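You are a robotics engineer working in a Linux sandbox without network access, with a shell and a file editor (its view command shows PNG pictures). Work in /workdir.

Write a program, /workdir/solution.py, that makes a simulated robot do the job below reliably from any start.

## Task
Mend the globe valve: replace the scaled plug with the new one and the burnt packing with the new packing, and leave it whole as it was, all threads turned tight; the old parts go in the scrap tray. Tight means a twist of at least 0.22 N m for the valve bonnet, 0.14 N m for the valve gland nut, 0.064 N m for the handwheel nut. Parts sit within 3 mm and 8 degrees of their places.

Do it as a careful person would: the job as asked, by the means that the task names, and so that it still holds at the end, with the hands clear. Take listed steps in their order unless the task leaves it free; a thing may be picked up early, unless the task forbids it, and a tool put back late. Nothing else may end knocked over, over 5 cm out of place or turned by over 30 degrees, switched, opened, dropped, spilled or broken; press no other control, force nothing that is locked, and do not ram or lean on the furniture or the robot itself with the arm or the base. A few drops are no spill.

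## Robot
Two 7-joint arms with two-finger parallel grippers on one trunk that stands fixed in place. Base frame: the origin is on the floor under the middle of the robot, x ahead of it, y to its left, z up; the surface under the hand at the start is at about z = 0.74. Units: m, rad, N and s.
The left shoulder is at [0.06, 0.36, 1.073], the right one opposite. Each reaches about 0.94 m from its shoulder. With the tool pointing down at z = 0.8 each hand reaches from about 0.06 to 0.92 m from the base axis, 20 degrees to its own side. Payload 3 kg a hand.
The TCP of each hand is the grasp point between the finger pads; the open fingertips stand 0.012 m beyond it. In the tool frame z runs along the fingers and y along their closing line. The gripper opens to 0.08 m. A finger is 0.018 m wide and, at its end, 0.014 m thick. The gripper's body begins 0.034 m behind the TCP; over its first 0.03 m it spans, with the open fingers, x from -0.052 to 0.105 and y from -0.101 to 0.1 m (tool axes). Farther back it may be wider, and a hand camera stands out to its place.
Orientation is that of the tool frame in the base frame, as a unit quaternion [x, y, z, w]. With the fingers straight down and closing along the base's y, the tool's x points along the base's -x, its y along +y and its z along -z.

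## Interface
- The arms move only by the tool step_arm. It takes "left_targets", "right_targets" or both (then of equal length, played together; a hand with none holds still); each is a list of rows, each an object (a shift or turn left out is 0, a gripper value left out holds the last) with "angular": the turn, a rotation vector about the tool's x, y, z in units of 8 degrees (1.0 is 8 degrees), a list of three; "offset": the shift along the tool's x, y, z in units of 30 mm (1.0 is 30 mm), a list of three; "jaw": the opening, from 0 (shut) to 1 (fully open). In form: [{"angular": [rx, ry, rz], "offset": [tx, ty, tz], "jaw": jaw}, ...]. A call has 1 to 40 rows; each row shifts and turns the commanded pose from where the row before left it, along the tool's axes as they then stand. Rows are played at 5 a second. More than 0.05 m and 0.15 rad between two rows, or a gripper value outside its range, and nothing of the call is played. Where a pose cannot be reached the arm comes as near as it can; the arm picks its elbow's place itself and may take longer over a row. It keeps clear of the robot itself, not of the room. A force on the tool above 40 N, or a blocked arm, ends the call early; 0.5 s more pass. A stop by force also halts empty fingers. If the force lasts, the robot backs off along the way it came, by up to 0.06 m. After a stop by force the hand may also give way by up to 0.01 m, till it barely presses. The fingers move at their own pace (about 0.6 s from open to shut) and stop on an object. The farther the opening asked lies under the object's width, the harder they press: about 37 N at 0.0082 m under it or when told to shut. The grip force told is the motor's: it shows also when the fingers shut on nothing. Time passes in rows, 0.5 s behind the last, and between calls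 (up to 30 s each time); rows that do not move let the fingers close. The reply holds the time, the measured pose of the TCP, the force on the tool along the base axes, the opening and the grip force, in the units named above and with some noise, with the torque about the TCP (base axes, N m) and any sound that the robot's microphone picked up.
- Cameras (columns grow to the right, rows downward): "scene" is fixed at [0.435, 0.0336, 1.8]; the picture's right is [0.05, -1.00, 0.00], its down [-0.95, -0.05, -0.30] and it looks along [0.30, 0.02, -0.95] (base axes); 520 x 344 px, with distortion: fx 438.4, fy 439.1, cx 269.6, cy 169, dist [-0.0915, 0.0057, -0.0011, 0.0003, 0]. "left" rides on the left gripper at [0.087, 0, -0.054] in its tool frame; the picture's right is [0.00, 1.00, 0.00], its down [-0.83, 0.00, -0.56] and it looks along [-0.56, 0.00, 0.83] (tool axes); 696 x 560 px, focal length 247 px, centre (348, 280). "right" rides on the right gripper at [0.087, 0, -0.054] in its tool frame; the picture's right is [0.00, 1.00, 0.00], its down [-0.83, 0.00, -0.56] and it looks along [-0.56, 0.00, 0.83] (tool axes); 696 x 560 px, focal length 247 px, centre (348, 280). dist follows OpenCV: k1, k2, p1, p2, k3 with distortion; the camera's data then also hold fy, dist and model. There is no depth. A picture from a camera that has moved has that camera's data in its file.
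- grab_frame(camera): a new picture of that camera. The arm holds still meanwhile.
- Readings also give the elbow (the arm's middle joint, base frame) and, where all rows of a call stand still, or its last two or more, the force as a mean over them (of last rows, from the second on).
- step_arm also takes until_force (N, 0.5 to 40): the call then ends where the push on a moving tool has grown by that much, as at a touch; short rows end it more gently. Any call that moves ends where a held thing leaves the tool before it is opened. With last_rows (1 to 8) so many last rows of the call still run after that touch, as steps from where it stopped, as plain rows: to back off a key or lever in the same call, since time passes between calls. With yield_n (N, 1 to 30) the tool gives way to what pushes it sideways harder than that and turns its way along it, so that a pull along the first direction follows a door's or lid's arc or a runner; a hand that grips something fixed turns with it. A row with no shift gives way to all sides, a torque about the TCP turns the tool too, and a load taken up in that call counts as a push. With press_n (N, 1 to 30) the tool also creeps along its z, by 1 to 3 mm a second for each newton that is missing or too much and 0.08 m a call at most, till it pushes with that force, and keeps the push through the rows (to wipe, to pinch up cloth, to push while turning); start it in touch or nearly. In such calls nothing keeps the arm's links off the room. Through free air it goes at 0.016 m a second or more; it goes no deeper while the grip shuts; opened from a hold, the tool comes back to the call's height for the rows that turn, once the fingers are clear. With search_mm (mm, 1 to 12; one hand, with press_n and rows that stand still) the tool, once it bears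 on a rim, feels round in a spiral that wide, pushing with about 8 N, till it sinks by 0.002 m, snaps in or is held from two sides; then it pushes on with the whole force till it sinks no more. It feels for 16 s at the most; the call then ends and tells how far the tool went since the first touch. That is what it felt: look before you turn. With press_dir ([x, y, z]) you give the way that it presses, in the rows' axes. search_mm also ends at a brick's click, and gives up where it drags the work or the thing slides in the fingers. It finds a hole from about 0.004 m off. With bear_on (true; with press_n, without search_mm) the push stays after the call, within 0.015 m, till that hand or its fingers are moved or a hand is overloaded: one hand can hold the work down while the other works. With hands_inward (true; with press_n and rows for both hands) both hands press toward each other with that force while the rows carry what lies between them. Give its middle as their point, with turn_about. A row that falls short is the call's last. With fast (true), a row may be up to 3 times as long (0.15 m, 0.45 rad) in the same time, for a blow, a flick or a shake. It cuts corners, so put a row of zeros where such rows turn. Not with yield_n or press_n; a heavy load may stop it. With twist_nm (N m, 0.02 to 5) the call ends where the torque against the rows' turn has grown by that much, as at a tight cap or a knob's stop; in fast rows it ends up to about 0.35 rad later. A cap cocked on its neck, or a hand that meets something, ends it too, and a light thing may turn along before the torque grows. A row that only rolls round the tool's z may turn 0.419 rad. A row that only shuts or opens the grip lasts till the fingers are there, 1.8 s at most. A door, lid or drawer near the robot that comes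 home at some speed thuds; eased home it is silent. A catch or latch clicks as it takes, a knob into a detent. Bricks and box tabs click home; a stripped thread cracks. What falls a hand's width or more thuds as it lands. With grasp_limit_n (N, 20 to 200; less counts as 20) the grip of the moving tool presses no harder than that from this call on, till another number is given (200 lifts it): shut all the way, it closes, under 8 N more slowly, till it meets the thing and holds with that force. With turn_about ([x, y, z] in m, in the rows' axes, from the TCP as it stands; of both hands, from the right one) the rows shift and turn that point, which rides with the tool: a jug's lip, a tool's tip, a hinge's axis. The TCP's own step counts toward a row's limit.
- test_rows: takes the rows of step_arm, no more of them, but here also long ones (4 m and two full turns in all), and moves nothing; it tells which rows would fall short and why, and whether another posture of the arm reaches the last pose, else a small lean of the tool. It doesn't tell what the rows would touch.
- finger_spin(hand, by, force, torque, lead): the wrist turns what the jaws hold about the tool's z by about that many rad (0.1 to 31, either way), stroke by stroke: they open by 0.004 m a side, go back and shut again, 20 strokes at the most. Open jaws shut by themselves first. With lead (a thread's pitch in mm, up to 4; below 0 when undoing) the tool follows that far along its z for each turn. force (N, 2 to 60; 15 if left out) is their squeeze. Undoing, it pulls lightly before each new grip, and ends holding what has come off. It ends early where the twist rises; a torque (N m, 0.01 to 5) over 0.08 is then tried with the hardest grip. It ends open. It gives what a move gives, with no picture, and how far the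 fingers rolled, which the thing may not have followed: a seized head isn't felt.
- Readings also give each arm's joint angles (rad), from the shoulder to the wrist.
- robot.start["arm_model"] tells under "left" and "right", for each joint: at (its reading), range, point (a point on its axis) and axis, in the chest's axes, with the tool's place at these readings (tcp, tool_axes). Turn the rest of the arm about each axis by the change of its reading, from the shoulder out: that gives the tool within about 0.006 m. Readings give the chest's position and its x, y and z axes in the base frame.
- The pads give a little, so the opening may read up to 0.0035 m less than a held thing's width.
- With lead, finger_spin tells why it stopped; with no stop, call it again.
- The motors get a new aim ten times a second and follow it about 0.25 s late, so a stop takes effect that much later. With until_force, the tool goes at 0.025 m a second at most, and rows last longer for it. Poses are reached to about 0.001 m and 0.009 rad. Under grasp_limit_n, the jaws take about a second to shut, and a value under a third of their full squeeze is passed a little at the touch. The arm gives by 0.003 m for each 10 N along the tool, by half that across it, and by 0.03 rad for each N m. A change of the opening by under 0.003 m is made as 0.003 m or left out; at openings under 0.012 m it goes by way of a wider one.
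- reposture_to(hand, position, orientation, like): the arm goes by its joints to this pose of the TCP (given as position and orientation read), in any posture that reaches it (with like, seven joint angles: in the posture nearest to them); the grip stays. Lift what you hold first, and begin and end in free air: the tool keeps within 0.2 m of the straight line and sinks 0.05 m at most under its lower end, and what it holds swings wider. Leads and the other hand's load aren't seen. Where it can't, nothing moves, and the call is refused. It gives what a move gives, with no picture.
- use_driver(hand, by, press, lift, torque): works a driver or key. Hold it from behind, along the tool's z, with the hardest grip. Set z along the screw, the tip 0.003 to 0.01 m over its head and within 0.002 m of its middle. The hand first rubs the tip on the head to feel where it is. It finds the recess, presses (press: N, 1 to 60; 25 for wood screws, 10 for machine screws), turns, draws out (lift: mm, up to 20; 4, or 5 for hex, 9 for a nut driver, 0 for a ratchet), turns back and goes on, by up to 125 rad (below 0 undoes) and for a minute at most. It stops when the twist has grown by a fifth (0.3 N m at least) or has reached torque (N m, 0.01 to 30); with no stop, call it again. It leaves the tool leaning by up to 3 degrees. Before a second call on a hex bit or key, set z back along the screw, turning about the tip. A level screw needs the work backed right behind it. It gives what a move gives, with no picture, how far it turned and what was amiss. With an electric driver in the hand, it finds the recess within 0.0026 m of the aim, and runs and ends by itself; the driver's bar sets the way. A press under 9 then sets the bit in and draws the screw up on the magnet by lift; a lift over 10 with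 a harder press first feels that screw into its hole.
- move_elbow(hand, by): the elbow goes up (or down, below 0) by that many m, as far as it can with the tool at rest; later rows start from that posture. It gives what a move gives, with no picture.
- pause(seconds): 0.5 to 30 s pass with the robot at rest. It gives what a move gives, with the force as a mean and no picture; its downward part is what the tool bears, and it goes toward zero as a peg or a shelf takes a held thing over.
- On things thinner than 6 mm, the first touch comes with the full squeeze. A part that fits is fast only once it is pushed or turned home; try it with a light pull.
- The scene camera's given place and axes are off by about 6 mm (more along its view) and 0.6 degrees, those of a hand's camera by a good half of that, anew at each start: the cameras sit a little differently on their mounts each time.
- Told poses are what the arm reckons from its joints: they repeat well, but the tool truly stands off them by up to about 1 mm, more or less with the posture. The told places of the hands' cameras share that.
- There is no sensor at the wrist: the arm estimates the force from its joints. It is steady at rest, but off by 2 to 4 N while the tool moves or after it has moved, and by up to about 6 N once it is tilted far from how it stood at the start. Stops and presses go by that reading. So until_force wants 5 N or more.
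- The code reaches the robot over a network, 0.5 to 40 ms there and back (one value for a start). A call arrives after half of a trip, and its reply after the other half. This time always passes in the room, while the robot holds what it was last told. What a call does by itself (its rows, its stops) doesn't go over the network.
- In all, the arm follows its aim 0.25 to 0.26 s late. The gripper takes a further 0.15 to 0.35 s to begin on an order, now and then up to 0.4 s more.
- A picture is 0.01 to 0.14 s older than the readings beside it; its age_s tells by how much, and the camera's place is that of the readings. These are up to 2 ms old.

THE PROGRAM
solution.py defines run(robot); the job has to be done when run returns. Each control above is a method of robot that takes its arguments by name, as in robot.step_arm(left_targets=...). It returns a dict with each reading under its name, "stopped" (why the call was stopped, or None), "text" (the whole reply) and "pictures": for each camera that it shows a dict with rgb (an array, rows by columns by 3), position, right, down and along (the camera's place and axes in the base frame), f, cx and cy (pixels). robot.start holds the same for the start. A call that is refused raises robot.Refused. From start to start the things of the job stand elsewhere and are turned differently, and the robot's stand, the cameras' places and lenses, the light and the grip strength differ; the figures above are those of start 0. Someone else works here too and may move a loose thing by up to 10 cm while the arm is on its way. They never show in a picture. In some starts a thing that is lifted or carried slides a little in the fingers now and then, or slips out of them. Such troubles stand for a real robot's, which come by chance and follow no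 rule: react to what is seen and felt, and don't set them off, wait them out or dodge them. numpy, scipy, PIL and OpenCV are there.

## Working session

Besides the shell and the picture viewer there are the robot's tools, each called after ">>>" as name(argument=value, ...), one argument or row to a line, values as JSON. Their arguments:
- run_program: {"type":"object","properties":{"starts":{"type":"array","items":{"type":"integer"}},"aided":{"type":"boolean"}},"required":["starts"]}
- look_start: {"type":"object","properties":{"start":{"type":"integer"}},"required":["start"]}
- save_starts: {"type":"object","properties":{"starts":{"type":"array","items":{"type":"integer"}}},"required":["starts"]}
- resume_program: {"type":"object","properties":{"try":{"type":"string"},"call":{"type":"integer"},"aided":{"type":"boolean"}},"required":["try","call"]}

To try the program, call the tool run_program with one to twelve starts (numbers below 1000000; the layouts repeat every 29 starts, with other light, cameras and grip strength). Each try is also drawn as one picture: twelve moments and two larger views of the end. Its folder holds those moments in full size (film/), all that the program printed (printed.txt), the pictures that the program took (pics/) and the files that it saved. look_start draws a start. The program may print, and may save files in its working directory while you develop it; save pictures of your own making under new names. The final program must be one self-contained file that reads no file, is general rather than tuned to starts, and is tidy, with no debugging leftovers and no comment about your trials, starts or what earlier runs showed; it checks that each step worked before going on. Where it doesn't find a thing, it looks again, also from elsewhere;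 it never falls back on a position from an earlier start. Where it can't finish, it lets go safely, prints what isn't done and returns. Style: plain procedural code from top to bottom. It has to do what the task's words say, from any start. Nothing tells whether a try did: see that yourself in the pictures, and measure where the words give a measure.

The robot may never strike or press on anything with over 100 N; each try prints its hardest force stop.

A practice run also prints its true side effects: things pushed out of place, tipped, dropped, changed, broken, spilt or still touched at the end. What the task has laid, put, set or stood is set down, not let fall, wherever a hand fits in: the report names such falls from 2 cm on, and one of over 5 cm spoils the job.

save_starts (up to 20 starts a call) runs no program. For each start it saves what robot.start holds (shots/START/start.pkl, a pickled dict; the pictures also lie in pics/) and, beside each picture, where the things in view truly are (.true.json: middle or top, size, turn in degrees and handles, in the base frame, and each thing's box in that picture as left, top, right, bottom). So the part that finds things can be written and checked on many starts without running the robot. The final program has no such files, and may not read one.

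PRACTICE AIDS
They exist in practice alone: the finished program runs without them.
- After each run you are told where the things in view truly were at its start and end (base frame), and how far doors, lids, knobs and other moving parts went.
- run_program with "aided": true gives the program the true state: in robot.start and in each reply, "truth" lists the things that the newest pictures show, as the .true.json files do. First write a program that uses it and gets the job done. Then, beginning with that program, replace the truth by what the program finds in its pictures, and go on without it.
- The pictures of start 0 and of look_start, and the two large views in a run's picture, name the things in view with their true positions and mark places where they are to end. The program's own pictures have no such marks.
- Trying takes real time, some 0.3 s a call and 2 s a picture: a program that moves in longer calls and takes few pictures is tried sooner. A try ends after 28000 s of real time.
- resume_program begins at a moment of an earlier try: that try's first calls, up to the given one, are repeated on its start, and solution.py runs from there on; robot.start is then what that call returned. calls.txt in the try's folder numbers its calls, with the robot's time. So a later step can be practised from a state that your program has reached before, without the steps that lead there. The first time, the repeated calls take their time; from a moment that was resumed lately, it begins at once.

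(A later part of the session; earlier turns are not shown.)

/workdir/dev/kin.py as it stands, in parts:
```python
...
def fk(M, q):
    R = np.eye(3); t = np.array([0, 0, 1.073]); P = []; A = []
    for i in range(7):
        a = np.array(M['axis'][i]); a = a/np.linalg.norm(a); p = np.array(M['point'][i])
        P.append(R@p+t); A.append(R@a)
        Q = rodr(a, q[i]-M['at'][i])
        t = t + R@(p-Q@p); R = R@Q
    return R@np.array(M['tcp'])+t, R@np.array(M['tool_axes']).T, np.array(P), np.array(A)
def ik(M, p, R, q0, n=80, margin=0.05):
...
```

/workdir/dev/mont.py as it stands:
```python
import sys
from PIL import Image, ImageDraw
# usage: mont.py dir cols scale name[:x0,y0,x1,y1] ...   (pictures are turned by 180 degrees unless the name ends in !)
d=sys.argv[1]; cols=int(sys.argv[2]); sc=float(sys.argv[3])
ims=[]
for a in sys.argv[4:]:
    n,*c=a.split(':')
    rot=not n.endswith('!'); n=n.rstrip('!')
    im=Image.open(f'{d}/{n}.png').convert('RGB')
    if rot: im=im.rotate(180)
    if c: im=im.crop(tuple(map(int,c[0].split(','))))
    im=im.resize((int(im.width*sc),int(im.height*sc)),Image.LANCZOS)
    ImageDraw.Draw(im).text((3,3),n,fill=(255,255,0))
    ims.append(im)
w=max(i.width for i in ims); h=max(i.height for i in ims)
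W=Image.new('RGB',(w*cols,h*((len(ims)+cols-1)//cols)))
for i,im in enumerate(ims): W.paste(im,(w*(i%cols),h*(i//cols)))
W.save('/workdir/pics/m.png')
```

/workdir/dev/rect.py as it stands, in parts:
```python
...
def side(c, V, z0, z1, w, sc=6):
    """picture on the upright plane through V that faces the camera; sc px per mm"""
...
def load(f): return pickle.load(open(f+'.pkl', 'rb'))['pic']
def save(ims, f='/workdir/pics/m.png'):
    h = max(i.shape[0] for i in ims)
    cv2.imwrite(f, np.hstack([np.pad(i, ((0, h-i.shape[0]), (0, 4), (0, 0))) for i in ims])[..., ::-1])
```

```bash
cd /workdir && cat > dev/lib1.py <<'EOF'
import numpy as np, pickle, time
from scipy.spatial.transform import Rotation as Rot
from PIL import Image
np.set_printoptions(precision=4, suppress=True, linewidth=200)
S = {}
AIM = {}
G = {}
DOWN = np.diag([-1., 1., -1.])
class Fail(Exception): pass
def upd(r):
    S.update({k: v for k, v in r.items() if k != 'pictures'})
    return r
def pose(h):
    return np.array(S[h+'_position']), Rot.from_quat(S[h+'_orientation']).as_matrix()
def frame(att):
    az, tilt, roll = att
    return Rot.from_euler('ZY', [az, -tilt], degrees=True).as_matrix() @ DOWN @ Rot.from_euler('z', roll, degrees=True).as_matrix()
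def sync(h, att=None):
    p, R = pose(h)
    AIM[h] = [p, R, np.array(AIM[h][2] if att is None else att, float)]
KNOWN = ('time','left_','right_','chest','left joints','right joints')
def brief(tag, h, r=None):
    p, R = pose(h)
    e = np.degrees(Rot.from_matrix(R@frame(AIM[h][2]).T).as_rotvec()).round(1)
    print(f"[{S['time']:.1f}] {h[0]} {tag}: p={p} att={AIM[h][2].round(0)} e={e} F={S[h+'_contact_force']} M={S[h+'_moment']} w={S[h+'_opening']} gf={S[h+'_finger_force']} q7={S[h+'_joint angles'][6]}")
    if r is not None:
        for l in r['text'].split('\n'):
            if not l.startswith(KNOWN): print('     |', l)
def J(w): return {'jaw': float(np.clip(w/0.08, 0, 1))}
def path(h, p1=None, att1=None, step=0.045, ang=0.14, w=None):
    p0, R0, a0 = AIM[h]
    p1 = p0 if p1 is None else np.array(p1, float)
    a1 = a0 if att1 is None else np.array(att1, float)
    fix = Rot.from_matrix(R0@frame(a0).T).as_rotvec()
    turn = sum(Rot.from_matrix(frame(a0+(a1-a0)*i/8).T@frame(a0+(a1-a0)*(i+1)/8)).magnitude() for i in range(8))+np.linalg.norm(fix)
    n = max(1, int(np.ceil(max(np.linalg.norm(p1-p0)/step, turn/ang)-1e-6)))
    rows = []; R = R0
    for i in range(1, n+1):
        Rn = Rot.from_rotvec(fix*(1-i/n)).as_matrix()@frame(a0+(a1-a0)*i/n)
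        row = {'offset': (R.T@(p1-p0)/n/0.03).tolist(), 'angular': (Rot.from_matrix(R.T@Rn).as_rotvec()/np.radians(8)).tolist()}
        if w is not None: row.update(J(w))
        rows.append(row); R = Rn
    AIM[h] = [p1, R, a1]
    return rows
def play(h, rows, tag='', **kw):
    for i in range(0, len(rows), 40):
        r = upd(G['robot'].step_arm(**{h+'_targets': rows[i:i+40]}, **kw))
        short = 'out of reach' in r['text']
        if r['stopped'] or short: break
    brief(f"{tag} {kw or ''}", h, r)
    if short: raise Fail('short')
    if r['stopped']: sync(h)
    return r
def go(h, p=None, att=None, step=0.045, ang=0.14, w=None, **kw):
    return play(h, path(h, p, att, step, ang, w), f'go {None if p is None else np.array(p)}', **kw)
def jaw(h, w, **kw):
    return play(h, [J(w)], f'jaw {w}', **kw)
def repost(h, p, att, like=None):
    kw = {} if like is None else {'like': list(map(float, like))}
    r = upd(G['robot'].reposture_to(hand=h, position=list(map(float, p)), orientation=Rot.from_matrix(frame(att)).as_quat().tolist(), **kw))
    AIM[h] = [np.array(p, float), frame(att), np.array(att, float)]
    brief(f'repost {np.array(p)}', h, r); print('     q', S[h+'_joint angles'])
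def snap(cam, name):
    r = upd(G['robot'].grab_frame(camera=cam))
    pic = r['pictures'][cam]
    Image.fromarray(pic['rgb']).save(name+'.png')
    pickle.dump(dict(pic=pic, state={k: v for k, v in r.items() if k != 'pictures'}), open(name+'.pkl', 'wb'))
    return pic
def camlook(target, az, el, dist):
    att = (az, 56-el, 0); R = frame(att)
    cam = np.array(target) - dist*(R@np.array([-0.56, 0, 0.83]))
    return cam - R@np.array([0.087, 0, -0.054]), att
def T1(*names):
    for t in S.get('truth', []):
        if (not names or any(n in t['name'] for n in names)) and 'centre' in t: print('     T', t['name'], t.get('centre'), t['size'], t['yaw'], t.get('tilt'), t.get('foot_top_z'))
def begin(robot, la, ra):
    G['robot'] = robot; upd(robot.start); sync('left', la); sync('right', ra)
    brief('begin', 'left'); brief('begin', 'right')
EOF
cat dev/lib1.py > solution.py && cat >> solution.py <<'EOF'
def run(robot):
    begin(robot, (-80, 84, 0), (248, 0, 0))
    x, y = 0.635, -0.02
    h = 'right'
    go(h, [x, y, 1.0])
    go(h, None, (0, 0, 0), ang=0.41, fast=True)
    go(h, [0.50, -0.2, 0.99])
    go(h, [0.50, -0.2, 0.77])
    for i in range(3): play(h, [{}], 'still')
    for i in range(4): go(h, AIM[h][0]+[0.0003, 0, 0])
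    go(h, [0.50, -0.2, 0.77])
    snap(h, 'd0')
    go(h, [0.50, -0.2, 0.752], step=0.003, until_force=5)
    jaw(h, 0.03)
    snap(h, 'd1'); T1('handwheel nut')
    jaw('left', 0.08)
    p, R = pose('left')
    go('left', p-0.06*R[:, 2])
    go('left', *camlook([x, y, 0.87], -80, 0, 0.23))
    snap('left', 'd2l')
    go(h, [0.52, -0.15, 0.97], w=0.072)
    go(h, [x, y, 0.95])
    go(h, [x, y, 0.908], step=0.01)
    snap(h, 'd2')
    jaw(h, 0.0)
    go(h, [x, y, 0.945], step=0.005, until_force=15)
    snap(h, 'd3'); T1('wheel', 'spindle')
    snap('left', 'd3l')
    go(h, [0.50, -0.1, 0.95])
    go(h, [0.50, -0.1, 0.77])
    go(h, [0.50, -0.1, 0.748], step=0.003, until_force=5)
    jaw(h, 0.07)
    snap(h, 'd4'); T1('wheel', 'spindle')
    go(h, [0.52, -0.1, 0.97])
    go(h, [x, y, 0.94], w=0.044)
    snap(h, 'd5')
    go(h, [x, y, 0.89], step=0.01)
    go(h, [x, y, 0.868], step=0.002, until_force=6)
    snap('left', 'd5l')
    go(h, [x, y, 0.887], (-70, 0, 0), ang=0.41, fast=True)
    for i in range(7):
        jaw(h, 0)
        go(h, AIM[h][0]+[0, 0, 0.001], (230, 0, 0), ang=0.44, fast=True)
        snap(h, f'd6{i}'); T1('gland', 'spindle', 'bonnet')
        z0 = pose(h)[0][2]; p = AIM[h][0]
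        go(h, p+[0, 0, 0.004], step=0.002)
        if pose(h)[0][2]-z0 > 0.0033 and abs(S['right_contact_force'][2]) < 3.5: break
        play(h, path(h, p)+[J(0.04)]+path(h, None, (-70, 0, 0), ang=0.44), 'back', fast=True)
    go(h, [x, y, 0.96], step=0.005, until_force=10)
    snap(h, 'd7'); snap('left', 'd7l'); T1()
EOF
```

```text
(no output)
```

>>> resume_program(
  try="runs/008_start1",
  call=32,
  aided=true,
)

```text
start 1: the program ran to its end; ended at 321 s after 67 calls; force stops 0; side effects: globe gland is still touched; picture: runs/010_start1/film.png
truly, at the start (base frame, m): new plug middle [0.574, 0.22, 0.774], turned 75.0 degrees; new packing middle [0.648, 0.367, 0.745], turned 31.0 degrees; red handwheel middle [0.635, -0.02, 0.9], turned -90.0 degrees; wheel washer middle [0.635, -0.02, 0.907], turned -90.0 degrees; valve bonnet middle [0.635, -0.02, 0.836], turned -90.0 degrees; valve gland nut middle [0.635, -0.02, 0.868], turned -90.0 degrees; handwheel nut middle [0.635, -0.02, 0.916], turned -90.0 degrees; globe scrap top [0.661, -0.273, 0.744], turned -114.0 degrees; scrap tray middle [0.661, -0.273, 0.751], turned -114.0 degrees; valve spares board middle [0.622, 0.217, 0.75], turned -85.0 degrees; globe valve body middle [0.635, -0.02, 0.781], turned -90.0 degrees
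truly, at the end (base frame, m): new plug middle [0.574, 0.22, 0.774], turned 75.0 degrees; valve spindle middle [0.635, -0.019, 0.87], turned -91.0 degrees; gland follower middle [0.635, -0.019, 0.876], turned -90.0 degrees; red handwheel middle [0.5, -0.101, 0.745], turned -89.0 degrees; wheel washer middle [0.499, -0.101, 0.752], turned -90.0 degrees; valve bonnet middle [0.635, -0.02, 0.836], turned -90.0 degrees; valve gland nut middle [0.635, -0.02, 0.941], turned -40.0 degrees; handwheel nut middle [0.5, -0.201, 0.746], turned -90.0 degrees; burnt packing middle [0.635, -0.019, 0.866], turned -90.0 degrees; globe scrap top [0.661, -0.273, 0.744], turned -114.0 degrees; valve spares board middle [0.622, 0.217, 0.75], turned -85.0 degrees; globe valve body middle [0.635, -0.02, 0.781], turned -90.0 degrees; globe valve leaflet middle [0.886, -0.049, 0.873], turned -84.0 degrees; scrap tray middle [0.661, -0.273, 0.751], turned -114.0 degrees
] : p=[ 0.6341 -0.02    0.8919] att=[230.   0.   0.] e=[-0.4  0.1  0.1] F=[-2.2, 0.3, -7.7] M=[-0.29, -0.01, 0.02] w=0.0288 gf=38.4 q7=-3.079
[312.8] r back {'fast': True}: p=[ 0.6342 -0.02    0.8919] att=[-70.   0.   0.] e=[-0.   0.2 -0.5] F=[0.1, 0.4, 1.4] M=[-0.03, 0.01, 0.02] w=0.0397 gf=0.2 q7=1.749
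[313.9] r jaw 0 : p=[ 0.6345 -0.0195  0.8918] att=[-70.   0.   0.] e=[-0.   0.2 -0. ] F=[-2.3, 0.9, 0.9] M=[0.08, -0.05, -0.09] w=0.0288 gf=38.3 q7=1.74
[316.8] r go [ 0.635 -0.02   0.892] {'fast': True}: p=[ 0.6348 -0.0198  0.8929] att=[230.   0.   0.] e=[-0.   0.1 -0.2] F=[-0.4, 1.0, -0.4] M=[-0.02, -0.02, -0.22] w=0.0288 gf=38.4 q7=-3.074
     T valve spindle [0.635, -0.019, 0.87] [0.018, 0.018, 0.092] -91.0 0 [0.824, 0.916]
     T valve bonnet [0.635, -0.02, 0.836] [0.041, 0.041, 0.048] -90.0 0 [0.812, 0.86]
     T valve gland nut [0.635, -0.02, 0.873] [0.029, 0.029, 0.032] -40.0 0 [0.857, 0.889]
[318.0] r go [ 0.635 -0.02   0.896] : p=[ 0.6347 -0.0201  0.8965] att=[230.   0.   0.] e=[-0.   0.1 -0.4] F=[-0.3, 0.5, -2.0] M=[-0.06, -0.04, -0.02] w=0.0288 gf=38.3 q7=-3.074
[321.1] r go [ 0.635 -0.02   0.96 ] {'until_force': 10}: p=[ 0.6352 -0.02    0.9609] att=[230.   0.   0.] e=[-0.   0.1 -0.4] F=[-0.1, 0.1, -0.5] M=[-0.27, -0.16, -0.3] w=0.0288 gf=38.0 q7=-3.114
     T new plug [0.574, 0.22, 0.774] [0.021, 0.021, 0.05] 75.0 0 [0.749, 0.799]
     T new packing [0.648, 0.367, 0.745] [0.017, 0.017, 0.011] 31.0 0 [0.74, 0.751]
     T valve spindle [0.635, -0.019, 0.87] [0.018, 0.018, 0.092] -91.0 0 [0.824, 0.915]
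     T gland follower [0.635, -0.019, 0.876] [0.017, 0.017, 0.009] -90.0 0 [0.871, 0.88]
     T red handwheel [0.5, -0.101, 0.745] [0.054, 0.054, 0.01] -89.0 0 [0.74, 0.75]
     T wheel washer [0.499, -0.101, 0.752] [0.025, 0.025, 0.004] -90.0 0 [0.75, 0.754]
     T valve bonnet [0.635, -0.02, 0.836] [0.041, 0.041, 0.048] -90.0 0 [0.812, 0.86]
     T valve gland nut [0.635, -0.02, 0.941] [0.029, 0.029, 0.032] -40.0 0 [0.925, 0.957]
     T handwheel nut [0.5, -0.201, 0.746] [0.017, 0.017, 0.013] -90.0 0 [0.74, 0.753]
     T burnt packing [0.635, -0.019, 0.866] [0.017, 0.017, 0.011] -90.0 0 [0.86, 0.871]
     T valve spares board [0.622, 0.217, 0.75] [0.17, 0.2, 0.021] -85.0 0 [0.74, 0.761]
     T globe valve body [0.635, -0.02, 0.781] [0.14, 0.09, 0.082] -90.0 0 [0.74, 0.822]
     T globe valve leaflet [0.886, -0.049, 0.873] [0.42, 0.193, 0.265] -84.0 0 [0.74, 1.005]
     T scrap tray [0.661, -0.273, 0.751] [0.12, 0.1, 0.022] -114.0 0 [0.74, 0.762]
```

```bash
cd /workdir && d=$(ls -d runs/* | tail -1); echo $d; cat $d/printed.txt; tail -3 $d/calls.txt
```

```text
runs/010_start1
[232.6] l begin: p=[ 0.6341 -0.0173  0.8992] att=[-80.  84.   0.] e=[-0.1  0.  -0. ] F=[2.6, -2.6, -3.1] M=[-0.01, 0.02, -0.32] w=0.0544 gf=37.4 q7=-2.681
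[232.6] r begin: p=[ 0.6346 -0.0202  0.9663] att=[248.   0.   0.] e=[-0.6 -0.4  0.1] F=[0.1, -0.5, 0.5] M=[0.13, -0.16, -0.05] w=0.016 gf=38.1 q7=-3.471
[233.5] r go [ 0.635 -0.02   1.   ] : p=[ 0.6348 -0.0203  0.9998] att=[248.   0.   0.] e=[-0.2  0.   0.1] F=[-0.6, 0.8, -0.1] M=[-0.07, -0.06, -0.12] w=0.016 gf=38.0 q7=-3.498
[236.2] r go None {'fast': True}: p=[ 0.6354 -0.0206  0.9995] att=[0. 0. 0.] e=[0.  0.2 0.5] F=[-0.4, -0.3, -0.8] M=[-0.1, -0.01, -0.17] w=0.016 gf=37.9 q7=0.579
[238.7] r go [ 0.5  -0.2   0.99] : p=[ 0.5014 -0.2     0.9905] att=[0. 0. 0.] e=[0.  0.2 0.1] F=[-1.4, 0.0, 1.8] M=[-0.02, -0.08, -0.23] w=0.016 gf=38.2 q7=0.33
[241.0] r go [ 0.5  -0.2   0.77] : p=[ 0.4999 -0.2009  0.7701] att=[0. 0. 0.] e=[0.  0.2 0.1] F=[1.4, 0.7, 0.6] M=[-0.14, 0.17, -0.12] w=0.016 gf=38.0 q7=0.433
[241.7] r still : p=[ 0.5    -0.2009  0.7701] att=[0. 0. 0.] e=[0.  0.2 0.1] F=[1.3, 0.5, 0.5] M=[-0.11, 0.17, -0.13] w=0.016 gf=37.7 q7=0.433
[242.4] r still : p=[ 0.4999 -0.2009  0.7701] att=[0. 0. 0.] e=[0.  0.2 0.1] F=[1.1, 0.3, 0.5] M=[-0.1, 0.14, -0.12] w=0.016 gf=37.9 q7=0.433
[243.1] r still : p=[ 0.5    -0.2009  0.7701] att=[0. 0. 0.] e=[0.  0.2 0.1] F=[1.1, 0.6, 0.5] M=[-0.12, 0.15, -0.12] w=0.016 gf=37.8 q7=0.433
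[243.8] r go [ 0.5003 -0.2     0.77  ] : p=[ 0.5    -0.2009  0.7701] att=[0. 0. 0.] e=[0.  0.2 0.1] F=[1.3, 0.6, 0.6] M=[-0.13, 0.17, -0.13] w=0.016 gf=37.8 q7=0.433
[244.6] r go [ 0.5006 -0.2     0.77  ] : p=[ 0.5004 -0.2004  0.7699] att=[0. 0. 0.] e=[0.  0.2 0.1] F=[0.8, 0.6, 0.0] M=[-0.01, 0.11, -0.17] w=0.016 gf=38.3 q7=0.433
[245.3] r go [ 0.5009 -0.2     0.77  ] : p=[ 0.5005 -0.2005  0.77  ] att=[0. 0. 0.] e=[0.  0.2 0.1] F=[0.7, 0.7, -0.2] M=[-0.02, 0.1, -0.18] w=0.016 gf=38.4 q7=0.433
[246.0] r go [ 0.5012 -0.2     0.77  ] : p=[ 0.5005 -0.2005  0.77  ] att=[0. 0. 0.] e=[0.  0.2 0.1] F=[0.6, 0.8, 0.0] M=[-0.03, 0.1, -0.18] w=0.016 gf=37.8 q7=0.433
[246.7] r go [ 0.5  -0.2   0.77] : p=[ 0.5005 -0.2005  0.77  ] att=[0. 0. 0.] e=[0.  0.2 0.1] F=[0.5, 0.7, 0.0] M=[-0.02, 0.09, -0.18] w=0.016 gf=37.5 q7=0.433
[248.7] r go [ 0.5   -0.2    0.752] {'until_force': 5}: p=[ 0.5004 -0.2007  0.7564] att=[0. 0. 0.] e=[0.  0.2 0.1] F=[-1.1, 0.6, 0.2] M=[-0.06, -0.16, 0.05] w=0.016 gf=38.1 q7=0.438
     | stopped in row 6 (right hand): the force on the tool changed by as much as was asked; the commanded pose now lies on the row's line, as far along as the tool got
[249.9] r jaw 0.03 : p=[ 0.5004 -0.2007  0.7564] att=[0. 0. 0.] e=[0.  0.2 0.1] F=[-1.0, 0.7, 0.2] M=[-0.07, -0.15, 0.05] w=0.0301 gf=0.1 q7=0.438
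     T handwheel nut [0.5, -0.201, 0.746] [0.017, 0.017, 0.013] -90.0 0 [0.74, 0.753]
[251.2] l jaw 0.08 : p=[ 0.6339 -0.0176  0.8992] att=[-80.  84.   0.] e=[-0.1  0.  -0. ] F=[2.3, -1.4, -5.4] M=[-0.32, 0.15, -0.41] w=0.08 gf=0.0 q7=-2.681
[252.2] l go [0.6235 0.0412 0.9053] : p=[0.6231 0.0407 0.9056] att=[-80.  84.   0.] e=[ 0.   0.  -0.1] F=[3.6, -0.5, -3.7] M=[-0.26, 0.08, -0.49] w=0.08 gf=0.0 q7=-2.683
[253.5] l go [0.6112 0.1148 0.9119] : p=[0.6113 0.1143 0.912 ] att=[-80.  56.   0.] e=[-0.1 -0.1 -0.2] F=[-0.3, -1.5, -2.4] M=[0.05, -0.1, 0.03] w=0.08 gf=0.0 q7=-2.346
[255.2] r go [ 0.52 -0.15  0.97] : p=[ 0.5186 -0.15    0.9699] att=[0. 0. 0.] e=[0.  0.  0.1] F=[0.3, 0.9, -0.8] M=[-0.35, -0.07, -0.25] w=0.0717 gf=0.1 q7=0.429
[256.5] r go [ 0.635 -0.02   0.95 ] : p=[ 0.6346 -0.0203  0.9505] att=[0. 0. 0.] e=[-0.1  0.2  0. ] F=[-0.4, 1.6, 0.4] M=[-0.21, 0.02, -0.16] w=0.0717 gf=0.1 q7=0.599
[258.0] r go [ 0.635 -0.02   0.908] : p=[ 0.6344 -0.0196  0.9087] att=[0. 0. 0.] e=[0.1 0.  0.1] F=[-0.4, -0.6, 1.0] M=[-0.09, -0.08, -0.04] w=0.0717 gf=0.1 q7=0.607
[259.9] r jaw 0.0 : p=[ 0.6343 -0.0194  0.9083] att=[0. 0. 0.] e=[0.1 0.  0.1] F=[-0.5, -0.6, 1.0] M=[-0.09, -0.02, -0.05] w=0.0534 gf=37.8 q7=0.607
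[262.0] r go [ 0.635 -0.02   0.945] {'until_force': 15}: p=[ 0.6338 -0.0203  0.9455] att=[0. 0. 0.] e=[0.1 0.  0.1] F=[-0.5, 0.6, 0.3] M=[-0.13, -0.09, -0.2] w=0.0534 gf=37.9 q7=0.599
     T valve spindle [0.635, -0.019, 0.87] [0.018, 0.018, 0.092] -89.0 0 [0.824, 0.915]
     T red handwheel [0.634, -0.021, 0.937] [0.054, 0.054, 0.01] -89.0 1 [0.932, 0.943]
     T wheel washer [0.634, -0.021, 0.944] [0.025, 0.025, 0.004] -91.0 1 [0.942, 0.947]
     T handwheel nut [0.5, -0.201, 0.746] [0.017, 0.017, 0.013] -90.0 0 [0.74, 0.753]
[263.8] r go [ 0.5  -0.1   0.95] : p=[ 0.499  -0.1006  0.9494] att=[0. 0. 0.] e=[0.1 0.1 0.1] F=[0.2, 0.0, 0.0] M=[-0.17, 0.19, -0.08] w=0.0534 gf=38.0 q7=0.545
[265.2] r go [ 0.5  -0.1   0.77] : p=[ 0.4997 -0.1     0.7701] att=[0. 0. 0.] e=[0.  0.  0.1] F=[-0.1, 1.1, 0.2] M=[-0.35, 0.05, -0.17] w=0.0534 gf=37.9 q7=0.663
[267.3] r go [ 0.5   -0.1    0.748] {'until_force': 5}: p=[ 0.4995 -0.1005  0.7533] att=[0. 0. 0.] e=[0.  0.  0.1] F=[-1.0, 0.8, 1.2] M=[-0.1, -0.18, -0.16] w=0.0534 gf=37.4 q7=0.67
     | stopped in row 8 (right hand): the force on the tool changed by as much as was asked; the commanded pose now lies on the row's line, as far along as the tool got
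[268.4] r jaw 0.07 : p=[ 0.4995 -0.1005  0.7532] att=[0. 0. 0.] e=[0.  0.  0.1] F=[-0.7, 0.5, 0.6] M=[-0.09, -0.15, -0.2] w=0.0704 gf=0.1 q7=0.67
     T valve spindle [0.635, -0.019, 0.87] [0.018, 0.018, 0.092] -89.0 0 [0.824, 0.915]
     T red handwheel [0.5, -0.101, 0.745] [0.054, 0.054, 0.01] -89.0 0 [0.74, 0.75]
     T wheel washer [0.499, -0.101, 0.752] [0.025, 0.025, 0.004] -90.0 0 [0.75, 0.754]
     T handwheel nut [0.5, -0.201, 0.746] [0.017, 0.017, 0.013] -90.0 0 [0.74, 0.753]
[270.4] r go [ 0.52 -0.1   0.97] : p=[ 0.5188 -0.0998  0.9702] att=[0. 0. 0.] e=[0.1 0.  0.1] F=[-0.6, 0.6, 1.4] M=[-0.28, -0.11, -0.26] w=0.0704 gf=0.1 q7=0.529
[271.7] r go [ 0.635 -0.02   0.94 ] : p=[ 0.6343 -0.0197  0.9404] att=[0. 0. 0.] e=[-0.1  0.2  0. ] F=[-1.3, 1.0, 0.2] M=[-0.24, -0.37, -0.18] w=0.0445 gf=0.0 q7=0.604
[273.4] r go [ 0.635 -0.02   0.89 ] : p=[ 0.6344 -0.0194  0.8904] att=[0. 0. 0.] e=[0.1 0.  0.1] F=[-0.6, 0.3, 1.6] M=[-0.14, -0.1, -0.03] w=0.0445 gf=0.0 q7=0.614
[275.6] r go [ 0.635 -0.02   0.868] {'until_force': 6}: p=[ 0.6348 -0.0199  0.8813] att=[0. 0. 0.] e=[ 0.2 -0.2  0.1] F=[0.6, 0.2, 1.0] M=[-0.12, -0.01, -0.1] w=0.0445 gf=0.1 q7=0.616
     | stopped in row 8 (right hand): the force on the tool changed by as much as was asked; the commanded pose now lies on the row's line, as far along as the tool got
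[277.1] r go [ 0.635 -0.02   0.887] {'fast': True}: p=[ 0.6349 -0.0202  0.8871] att=[-70.   0.   0.] e=[-0.2  0.1 -0.5] F=[-0.3, 0.6, 0.7] M=[-0.2, -0.2, -0.02] w=0.0445 gf=0.0 q7=1.742
[278.7] r jaw 0 : p=[ 0.6352 -0.0203  0.8871] att=[-70.   0.   0.] e=[-0.1  0.1 -0.5] F=[0.6, 0.5, 0.8] M=[-0.17, -0.16, 0.01] w=0.0294 gf=37.6 q7=1.742
[281.6] r go [ 0.635 -0.02   0.888] {'fast': True}: p=[ 0.6349 -0.0198  0.8881] att=[230.   0.   0.] e=[-0.1 -0.  -0.3] F=[-0.6, 1.5, -0.5] M=[-0.23, -0.2, -0.25] w=0.0288 gf=38.4 q7=-3.067
     T valve spindle [0.635, -0.019, 0.87] [0.018, 0.018, 0.092] -91.0 0 [0.824, 0.915]
     T valve bonnet [0.635, -0.02, 0.836] [0.041, 0.041, 0.048] -90.0 0 [0.812, 0.86]
     T valve gland nut [0.635, -0.02, 0.869] [0.029, 0.029, 0.032] -160.0 0 [0.853, 0.885]
[282.8] r go [ 0.635 -0.02   0.892] : p=[ 0.6349 -0.0198  0.8881] att=[230.   0.   0.] e=[-0.1 -0.  -0.3] F=[1.0, 2.8, -9.3] M=[-0.19, -0.27, -0.19] w=0.0288 gf=37.9 q7=-3.067
[286.5] r back {'fast': True}: p=[ 0.6347 -0.0197  0.8882] att=[-70.   0.   0.] e=[-0.1  0.1 -0.6] F=[-0.3, 0.7, 0.3] M=[-0.26, -0.16, -0.06] w=0.0397 gf=0.1 q7=1.737
[287.4] r jaw 0 : p=[ 0.6347 -0.0196  0.8881] att=[-70.   0.   0.] e=[-0.1 -0.1 -0. ] F=[0.2, 0.4, 0.4] M=[-0.26, -0.14, -0.16] w=0.0285 gf=38.3 q7=1.73
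[290.3] r go [ 0.635 -0.02   0.889] {'fast': True}: p=[ 0.6344 -0.0196  0.8894] att=[230.   0.   0.] e=[-0.1 -0.   0.3] F=[-2.0, 3.5, 1.1] M=[-0.19, 0.07, -0.01] w=0.0288 gf=37.6 q7=-3.082
     T valve spindle [0.635, -0.019, 0.87] [0.018, 0.018, 0.092] -91.0 0 [0.824, 0.915]
     T valve bonnet [0.635, -0.02, 0.836] [0.041, 0.041, 0.048] -90.0 0 [0.812, 0.86]
     T valve gland nut [0.635, -0.02, 0.87] [0.029, 0.029, 0.032] 140.0 0 [0.854, 0.886]
[291.5] r go [ 0.635 -0.02   0.893] : p=[ 0.6344 -0.0196  0.8894] att=[230.   0.   0.] e=[0.  0.  0.3] F=[0.4, 5.8, -7.1] M=[-0.17, -0.04, -0.01] w=0.0288 gf=37.6 q7=-3.082
[295.4] r back {'fast': True}: p=[ 0.6357 -0.0205  0.8898] att=[-70.   0.   0.] e=[-0.1  0.1 -0.8] F=[0.0, 0.1, 1.2] M=[0.01, 0.04, -0.06] w=0.0397 gf=0.0 q7=1.742
[296.5] r jaw 0 : p=[ 0.6346 -0.0198  0.8887] att=[-70.   0.   0.] e=[-0.2  0.1 -0.3] F=[-1.8, -0.1, 1.6] M=[-0.14, 0.01, -0.18] w=0.0288 gf=37.9 q7=1.737
[299.4] r go [ 0.635 -0.02   0.89 ] {'fast': True}: p=[ 0.6344 -0.0196  0.89  ] att=[230.   0.   0.] e=[-0.2 -0.1 -0.2] F=[-0.4, 1.5, -1.0] M=[-0.14, 0.09, -0.08] w=0.0288 gf=38.1 q7=-3.074
     T valve spindle [0.635, -0.019, 0.87] [0.018, 0.018, 0.092] -91.0 0 [0.824, 0.915]
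     T valve bonnet [0.635, -0.02, 0.836] [0.041, 0.041, 0.048] -90.0 0 [0.812, 0.86]
     T valve gland nut [0.635, -0.02, 0.871] [0.029, 0.029, 0.032] 80.0 0 [0.855, 0.887]
[300.6] r go [ 0.635 -0.02   0.894] : p=[ 0.6344 -0.0197  0.89  ] att=[230.   0.   0.] e=[-0.2 -0.2 -0.5] F=[0.4, 4.0, -7.2] M=[-0.11, 0.03, -0.09] w=0.0288 gf=37.8 q7=-3.07
[304.1] r back {'fast': True}: p=[ 0.6346 -0.0202  0.8905] att=[-70.   0.   0.] e=[-0.1  0.1 -0.9] F=[1.2, 0.8, 0.1] M=[-0.19, 0.09, -0.16] w=0.0397 gf=0.0 q7=1.749
[305.2] r jaw 0 : p=[ 0.6347 -0.0202  0.8905] att=[-70.   0.   0.] e=[-0.   0.2 -0.4] F=[1.3, 1.1, 0.7] M=[-0.36, 0.0, -0.28] w=0.0288 gf=37.7 q7=1.74
[308.1] r go [ 0.635 -0.02   0.891] {'fast': True}: p=[ 0.6341 -0.02    0.8918] att=[230.   0.   0.] e=[-0.3  0.   0.2] F=[-3.9, -1.2, 1.3] M=[-0.27, 0.01, -0.03] w=0.0288 gf=37.9 q7=-3.079
     T valve spindle [0.635, -0.019, 0.87] [0.018, 0.018, 0.092] -91.0 0 [0.824, 0.915]
     T valve bonnet [0.635, -0.02, 0.836] [0.041, 0.041, 0.048] -90.0 0 [0.812, 0.86]
     T valve gland nut [0.635, -0.019, 0.872] [0.029, 0.029, 0.032] 20.0 0 [0.856, 0.888]
[309.3] r go [ 0.635 -0.02   0.895] : p=[ 0.6341 -0.02    0.8919] att=[230.   0.   0.] e=[-0.4  0.1  0.1] F=[-2.2, 0.3, -7.7] M=[-0.29, -0.01, 0.02] w=0.0288 gf=38.4 q7=-3.079
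[312.8] r back {'fast': True}: p=[ 0.6342 -0.02    0.8919] att=[-70.   0.   0.] e=[-0.   0.2 -0.5] F=[0.1, 0.4, 1.4] M=[-0.03, 0.01, 0.02] w=0.0397 gf=0.2 q7=1.749
[313.9] r jaw 0 : p=[ 0.6345 -0.0195  0.8918] att=[-70.   0.   0.] e=[-0.   0.2 -0. ] F=[-2.3, 0.9, 0.9] M=[0.08, -0.05, -0.09] w=0.0288 gf=38.3 q7=1.74
[316.8] r go [ 0.635 -0.02   0.892] {'fast': True}: p=[ 0.6348 -0.0198  0.8929] att=[230.   0.   0.] e=[-0.   0.1 -0.2] F=[-0.4, 1.0, -0.4] M=[-0.02, -0.02, -0.22] w=0.0288 gf=38.4 q7=-3.074
     T valve spindle [0.635, -0.019, 0.87] [0.018, 0.018, 0.092] -91.0 0 [0.824, 0.916]
     T valve bonnet [0.635, -0.02, 0.836] [0.041, 0.041, 0.048] -90.0 0 [0.812, 0.86]
     T valve gland nut [0.635, -0.02, 0.873] [0.029, 0.029, 0.032] -40.0 0 [0.857, 0.889]
[318.0] r go [ 0.635 -0.02   0.896] : p=[ 0.6347 -0.0201  0.8965] att=[230.   0.   0.] e=[-0.   0.1 -0.4] F=[-0.3, 0.5, -2.0] M=[-0.06, -0.04, -0.02] w=0.0288 gf=38.3 q7=-3.074
[321.1] r go [ 0.635 -0.02   0.96 ] {'until_force': 10}: p=[ 0.6352 -0.02    0.9609] att=[230.   0.   0.] e=[-0.   0.1 -0.4] F=[-0.1, 0.1, -0.5] M=[-0.27, -0.16, -0.3] w=0.0288 gf=38.0 q7=-3.114
     T new plug [0.574, 0.22, 0.774] [0.021, 0.021, 0.05] 75.0 0 [0.749, 0.799]
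     T new packing [0.648, 0.367, 0.745] [0.017, 0.017, 0.011] 31.0 0 [0.74, 0.751]
     T valve spindle [0.635, -0.019, 0.87] [0.018, 0.018, 0.092] -91.0 0 [0.824, 0.915]
     T gland follower [0.635, -0.019, 0.876] [0.017, 0.017, 0.009] -90.0 0 [0.871, 0.88]
     T red handwheel [0.5, -0.101, 0.745] [0.054, 0.054, 0.01] -89.0 0 [0.74, 0.75]
     T wheel washer [0.499, -0.101, 0.752] [0.025, 0.025, 0.004] -90.0 0 [0.75, 0.754]
     T valve bonnet [0.635, -0.02, 0.836] [0.041, 0.041, 0.048] -90.0 0 [0.812, 0.86]
     T valve gland nut [0.635, -0.02, 0.941] [0.029, 0.029, 0.032] -40.0 0 [0.925, 0.957]
     T handwheel nut [0.5, -0.201, 0.746] [0.017, 0.017, 0.013] -90.0 0 [0.74, 0.753]
     T burnt packing [0.635, -0.019, 0.866] [0.017, 0.017, 0.011] -90.0 0 [0.86, 0.871]
     T valve spares board [0.622, 0.217, 0.75] [0.17, 0.2, 0.021] -85.0 0 [0.74, 0.761]
     T globe valve body [0.635, -0.02, 0.781] [0.14, 0.09, 0.082] -90.0 0 [0.74, 0.822]
     T globe valve leaflet [0.886, -0.049, 0.873] [0.42, 0.193, 0.265] -84.0 0 [0.74, 1.005]
     T scrap tray [0.661, -0.273, 0.751] [0.12, 0.1, 0.022] -114.0 0 [0.74, 0.762]
97 321.1 s step_arm
98 321.1 s grab_frame
99 321.3 s grab_frame
```

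```bash
cd /workdir/dev && python3 -c "
from rect import *
d='../runs/010_start1/'
save([side(load(d+'d3l'),(0.635,-0.02),0.84,0.96,0.035,7),side(load(d+'d7l'),(0.635,-0.02),0.80,0.96,0.035,7)],'/workdir/pics/m2.png')
"; cd ..; python3 dev/mont.py runs/010_start1 3 2.5 d0:228,110,468,330 d2:228,110,468,330 d3:228,110,468,330 d4:228,110,468,330 d5:228,110,468,330 d7:228,110,468,330
```

```text
(no output)
```

View /workdir/pics/m.png

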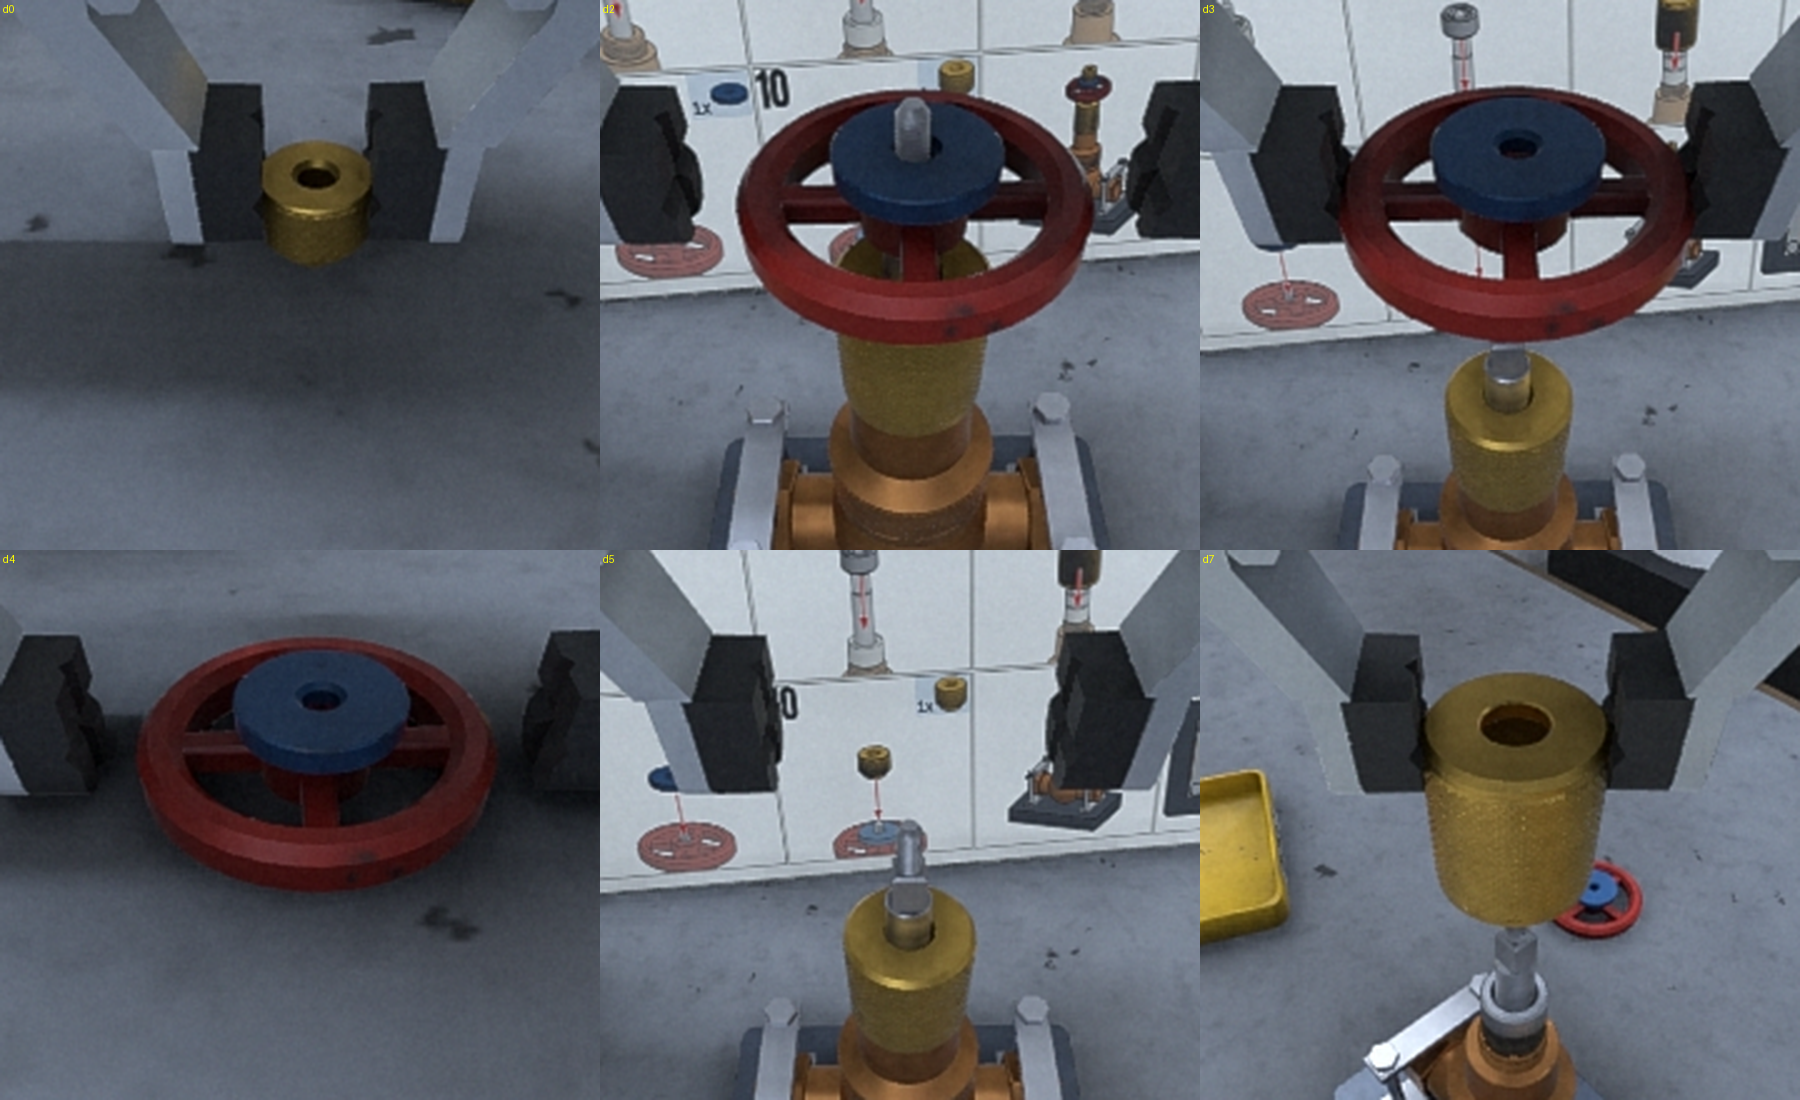

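View /workdir/pics/m2.png

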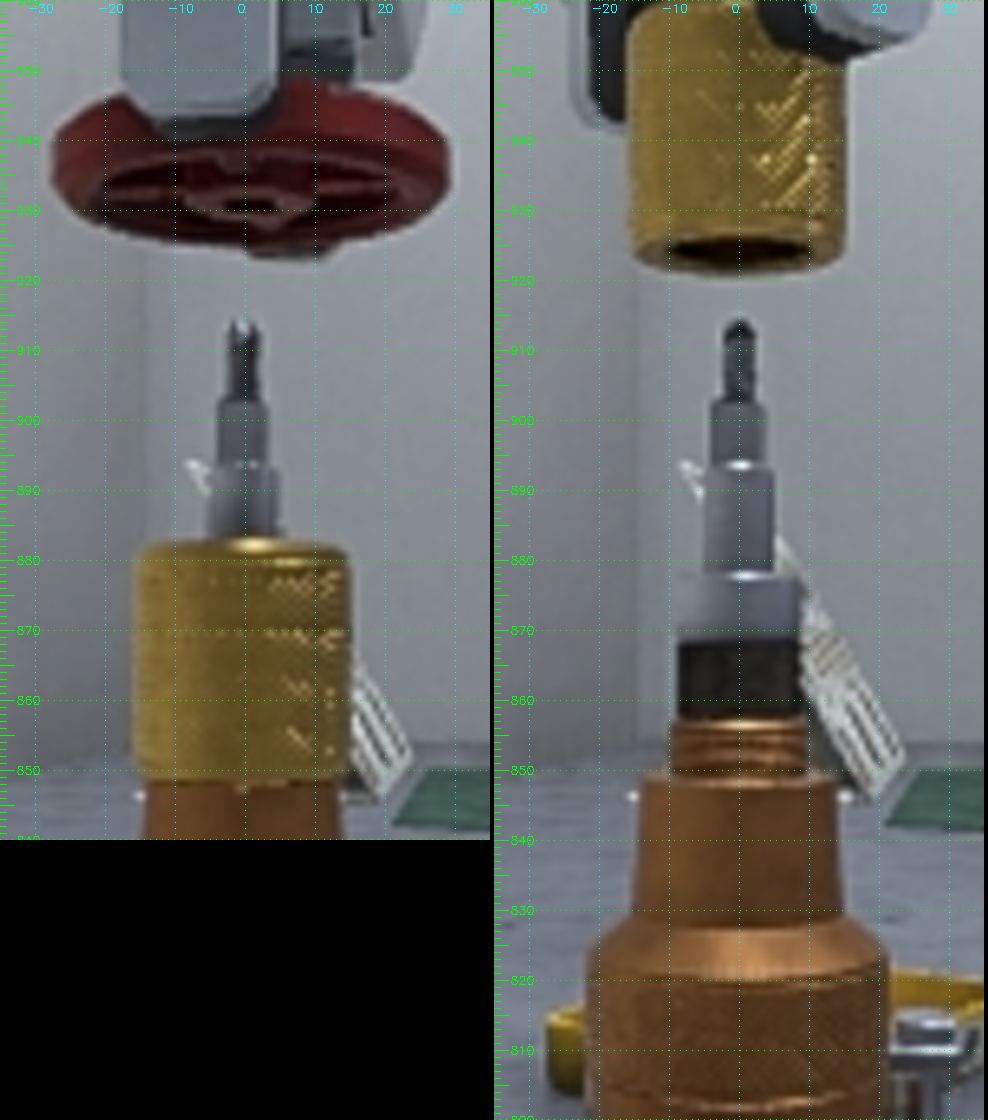

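```bash
cd /workdir && cat dev/lib1.py dev/kin.py > dev/t1.py && cat >> dev/t1.py <<'EOF'
d=pickle.load(open('/workdir/shots/1/start.pkl','rb'))
M=d['arm_model']['right']
lo,hi=np.array(M['range']).T
for V in [(0.635,-0.02),(0.635,-0.12),(0.735,-0.03),(0.785,-0.07)]:
  for tilt,roll in [(40,-180),(45,-180),(62,0)]:
    p=np.array([*V,0.847])
    a=np.degrees(np.arctan2(V[1]+0.36,V[0]-0.06))
    q=ik(M,p,frame((a,tilt,roll)),[np.radians(a),0.4,0,1.8,0,0.5,np.radians(roll)])
    if q is None:
        q=ik(M,p,frame((a+40,tilt,roll)),[np.radians(a),0.4,0,1.8,0,0.5,np.radians(roll)]); a+=40
    print(V,tilt,roll,round(a),None if q is None else q.round(2))
    if q is None: continue
    for s in (1,-1):
        qq=q; az=a
        for k in range(30):
            q2=ik(M,p,frame((az+5*s,tilt,roll)),qq,margin=0.1)
            if q2 is None or np.abs(q2-qq).max()>0.35: break
            qq=q2; az+=5*s
        print('     to',round(az),qq.round(2),fk(M,qq)[2][3].round(2))
EOF
python3 dev/t1.py
```

```text
(0.635, -0.02) 40 -180 31 [ 0.53  0.63 -0.    2.14 -0.   -0.33 -3.14]
     to 81 [-0.74  1.54  1.3   1.9  -1.37  0.64 -3.54] [ 0.35 -0.51  1.06]
     to -119 [ 0.99  1.47 -1.18  0.64  0.74  1.97 -0.72] [ 0.3  -0.14  1.07]
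(0.635, -0.02) 45 -180 31 [ 0.53  0.67 -0.    2.15 -0.   -0.47 -3.14]
     to 76 [-0.68  1.35  1.14  1.94 -1.23  0.32 -3.49] [ 0.35 -0.5   1.11]
     to -109 [ 1.02  1.54 -1.3   0.61  0.74  1.98 -0.89] [ 0.29 -0.13  1.06]
(0.635, -0.02) 62 0 71 [-0.19  0.76  0.7   1.93  1.76  0.42 -2.67]
     to 151 [ 0.12  1.31  0.44  0.75  0.38  1.85 -2.25] [ 0.38 -0.29  1.08]
     to 46 [-0.02  0.68  0.54  1.93  2.73  0.4  -3.23] [ 0.31 -0.32  1.27]
(0.635, -0.12) 40 -180 23 [ 0.4   0.56 -0.    2.3  -0.   -0.42 -3.14]
     to 73 [-0.95  1.41  1.23  2.06 -1.34  0.52 -3.5 ] [ 0.31 -0.57  1.1 ]
     to -127 [ 1.16  1.43 -1.29  1.16  0.79  1.83 -0.89] [ 0.26 -0.1   1.1 ]
(0.635, -0.12) 45 -180 63 [-0.69  0.97  0.89  2.17 -0.86 -0.07 -3.55]
     to 73 [-0.98  1.47  1.22  2.07 -1.35  0.45 -3.55] [ 0.3  -0.58  1.08]
     to 43 [-0.16  0.67  0.41  2.27 -0.45 -0.45 -3.32] [ 0.32 -0.37  1.27]
(0.635, -0.12) 62 0 63 [-0.53  0.77  0.88  2.07  1.82  0.35 -2.82]
     to 158 [-0.05  1.29  0.55  0.82  0.15  1.97 -2.38] [ 0.38 -0.33  1.09]
     to 43 [-0.4   0.67  0.74  2.08  2.62  0.41 -3.29] [ 0.31 -0.4   1.28]
(0.735, -0.03) 40 -180 26 [ 0.46  0.79 -0.    1.81 -0.   -0.16 -3.14]
     to 66 [-0.49  1.29  1.06  1.63 -1.02  0.38 -3.51] [ 0.37 -0.44  1.12]
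     to -79 [ 0.99  1.47 -1.11  0.72  0.46  1.5  -1.31] [ 0.3  -0.13  1.07]
(0.735, -0.03) 45 -180 26 [ 0.46  0.82 -0.    1.83 -0.   -0.29 -3.14]
     to 66 [-0.52  1.35  1.08  1.65 -1.04  0.31 -3.54] [ 0.37 -0.45  1.1 ]
     to -74 [ 1.09  1.53 -1.26  0.81  0.54  1.45 -1.41] [ 0.28 -0.12  1.06]
(0.735, -0.03) 62 0 66 [-0.5   1.33  1.11  1.78  0.21 -0.02 -1.6 ]
     to 121 [-0.15  1.52  1.03  0.73 -0.03  1.46 -1.86] [ 0.38 -0.34  1.05]
     to 46 [-0.42  1.37  1.15  1.81  0.29 -0.47 -1.52] [ 0.38 -0.42  1.1 ]
(0.785, -0.07) 40 -180 22 [ 0.38  0.86 -0.    1.67 -0.   -0.09 -3.14]
     to 62 [-0.51  1.38  1.11  1.49 -1.04  0.47 -3.55] [ 0.37 -0.45  1.1 ]
     to -73 [ 0.82  1.5  -1.04  0.54  0.37  1.45 -1.4 ] [ 0.33 -0.18  1.05]
(0.785, -0.07) 45 -180 22 [ 0.38  0.88 -0.    1.69 -0.   -0.22 -3.14]
     to 62 [-0.56  1.49  1.19  1.5  -1.16  0.44 -3.54] [ 0.37 -0.46  1.07]
     to -68 [ 0.97  1.53 -1.21  0.76  0.47  1.33 -1.51] [ 0.3  -0.14  1.06]
(0.785, -0.07) 62 0 62 [-0.49  1.34  1.08  1.64  0.22  0.04 -1.58]
     to 107 [-0.24  1.5   1.03  0.81  0.02  1.26 -1.79] [ 0.39 -0.37  1.05]
     to 42 [-0.41  1.36  1.11  1.68  0.31 -0.4  -1.49] [ 0.38 -0.42  1.1 ]
```

```bash
cd /workdir && cat dev/lib1.py > solution.py && cat >> solution.py <<'EOF'
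def run(robot):
    begin(robot, (-80, 56, 0), (230, 0, 0))
    x, y = 0.635, -0.02
    h = 'right'
    go(h, None, (0, 0, 0), ang=0.44, fast=True)
    go(h, [0.50, -0.28, 0.96], step=0.06, fast=True)
    go(h, [0.50, -0.28, 0.785], step=0.06, fast=True)
    go(h, [0.50, -0.28, 0.77], step=0.003, until_force=5)
    jaw(h, 0.045)
    go(h, [0.50, -0.28, 0.95], step=0.06, fast=True)
    go(h, [x, y, 0.94], w=0.032, step=0.06, fast=True)
    go(h, [x, y, 0.8845], step=0.015)
    snap(h, 'e0')
    jaw(h, 0)
    go(h, [x, y, 0.94], step=0.005, until_force=15)
    snap(h, 'e1'); T1('follower', 'burnt', 'spindle')
    go(h, [0.43, -0.2, 0.94], step=0.06, fast=True)
    go(h, [0.43, -0.2, 0.765], step=0.06, fast=True)
    go(h, [0.43, -0.2, 0.75], step=0.003, until_force=5)
    jaw(h, 0.035)
    snap(h, 'e2'); T1('follower')
    go(h, [0.5, -0.1, 0.95], step=0.06, fast=True)
    go(h, None, (0, 0, -180), ang=0.44, fast=True)
    go(h, [x-0.04, y-0.015, 0.93], (20, 38, -180))
    go(h, [x-0.03, y-0.011, 0.8755])
    snap(h, 'e3')
    z = frame((20, 38, -180))[:, 2]
    P = np.array([x, y, 0.8735]) - 0.003*z
    go(h, P, step=0.01, until_force=8)
    print(S['right_joint angles'])
    snap(h, 'e4'); snap('left', 'e4l')
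    jaw(h, 0)
    go(h, P+[0, 0, 0.065], step=0.005, until_force=25)
    snap(h, 'e5'); T1('burnt', 'spindle'); snap('left', 'e5l')
    go(h, [0.661, -0.273, 0.93], (10, 30, -180))
    go(h, [0.661, -0.273, 0.785], (10, 38, -180))
    go(h, [0.661, -0.273, 0.755], step=0.003, until_force=5)
    jaw(h, 0.03)
    snap(h, 'e6'); T1('burnt')
    go(h, [0.6, -0.2, 0.9], w=0.045)
    go(h, [x-0.05, y-0.018, 0.87], (20, 38, -180))
    go('left', *camlook([x, y, 0.87], -80, 0, 0.40))
    B = np.array([x, y, 0.843])
    def at(az): return B - 0.005*frame((az, 38, -180))[:, 2]
    go(h, at(20), step=0.01, until_force=8)
    snap(h, 'e7'); snap('left', 'e7l')
    def orbit(a1, dz=0, ang=10):
        nonlocal B
        a0 = AIM[h][2][0]; n = int(np.ceil(abs(a1-a0)/ang)); rows = []
        for i in range(1, n+1):
            B = B+[0, 0, dz/n]
            a = a0+(a1-a0)*i/n
            rows += path(h, at(a), (a, 38, -180), ang=0.44)
        return rows
    for i in range(3):
        play(h, orbit(-55), 'back', fast=True); print(S['right_joint angles'])
        jaw(h, 0)
        play(h, orbit(55, 0.0005), 'turn', fast=True); print(S['right_joint angles'])
        snap(h, f'e8{i}'); T1('bonnet', 'spindle')
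        jaw(h, 0.04)
EOF
```

```text
(no output)
```

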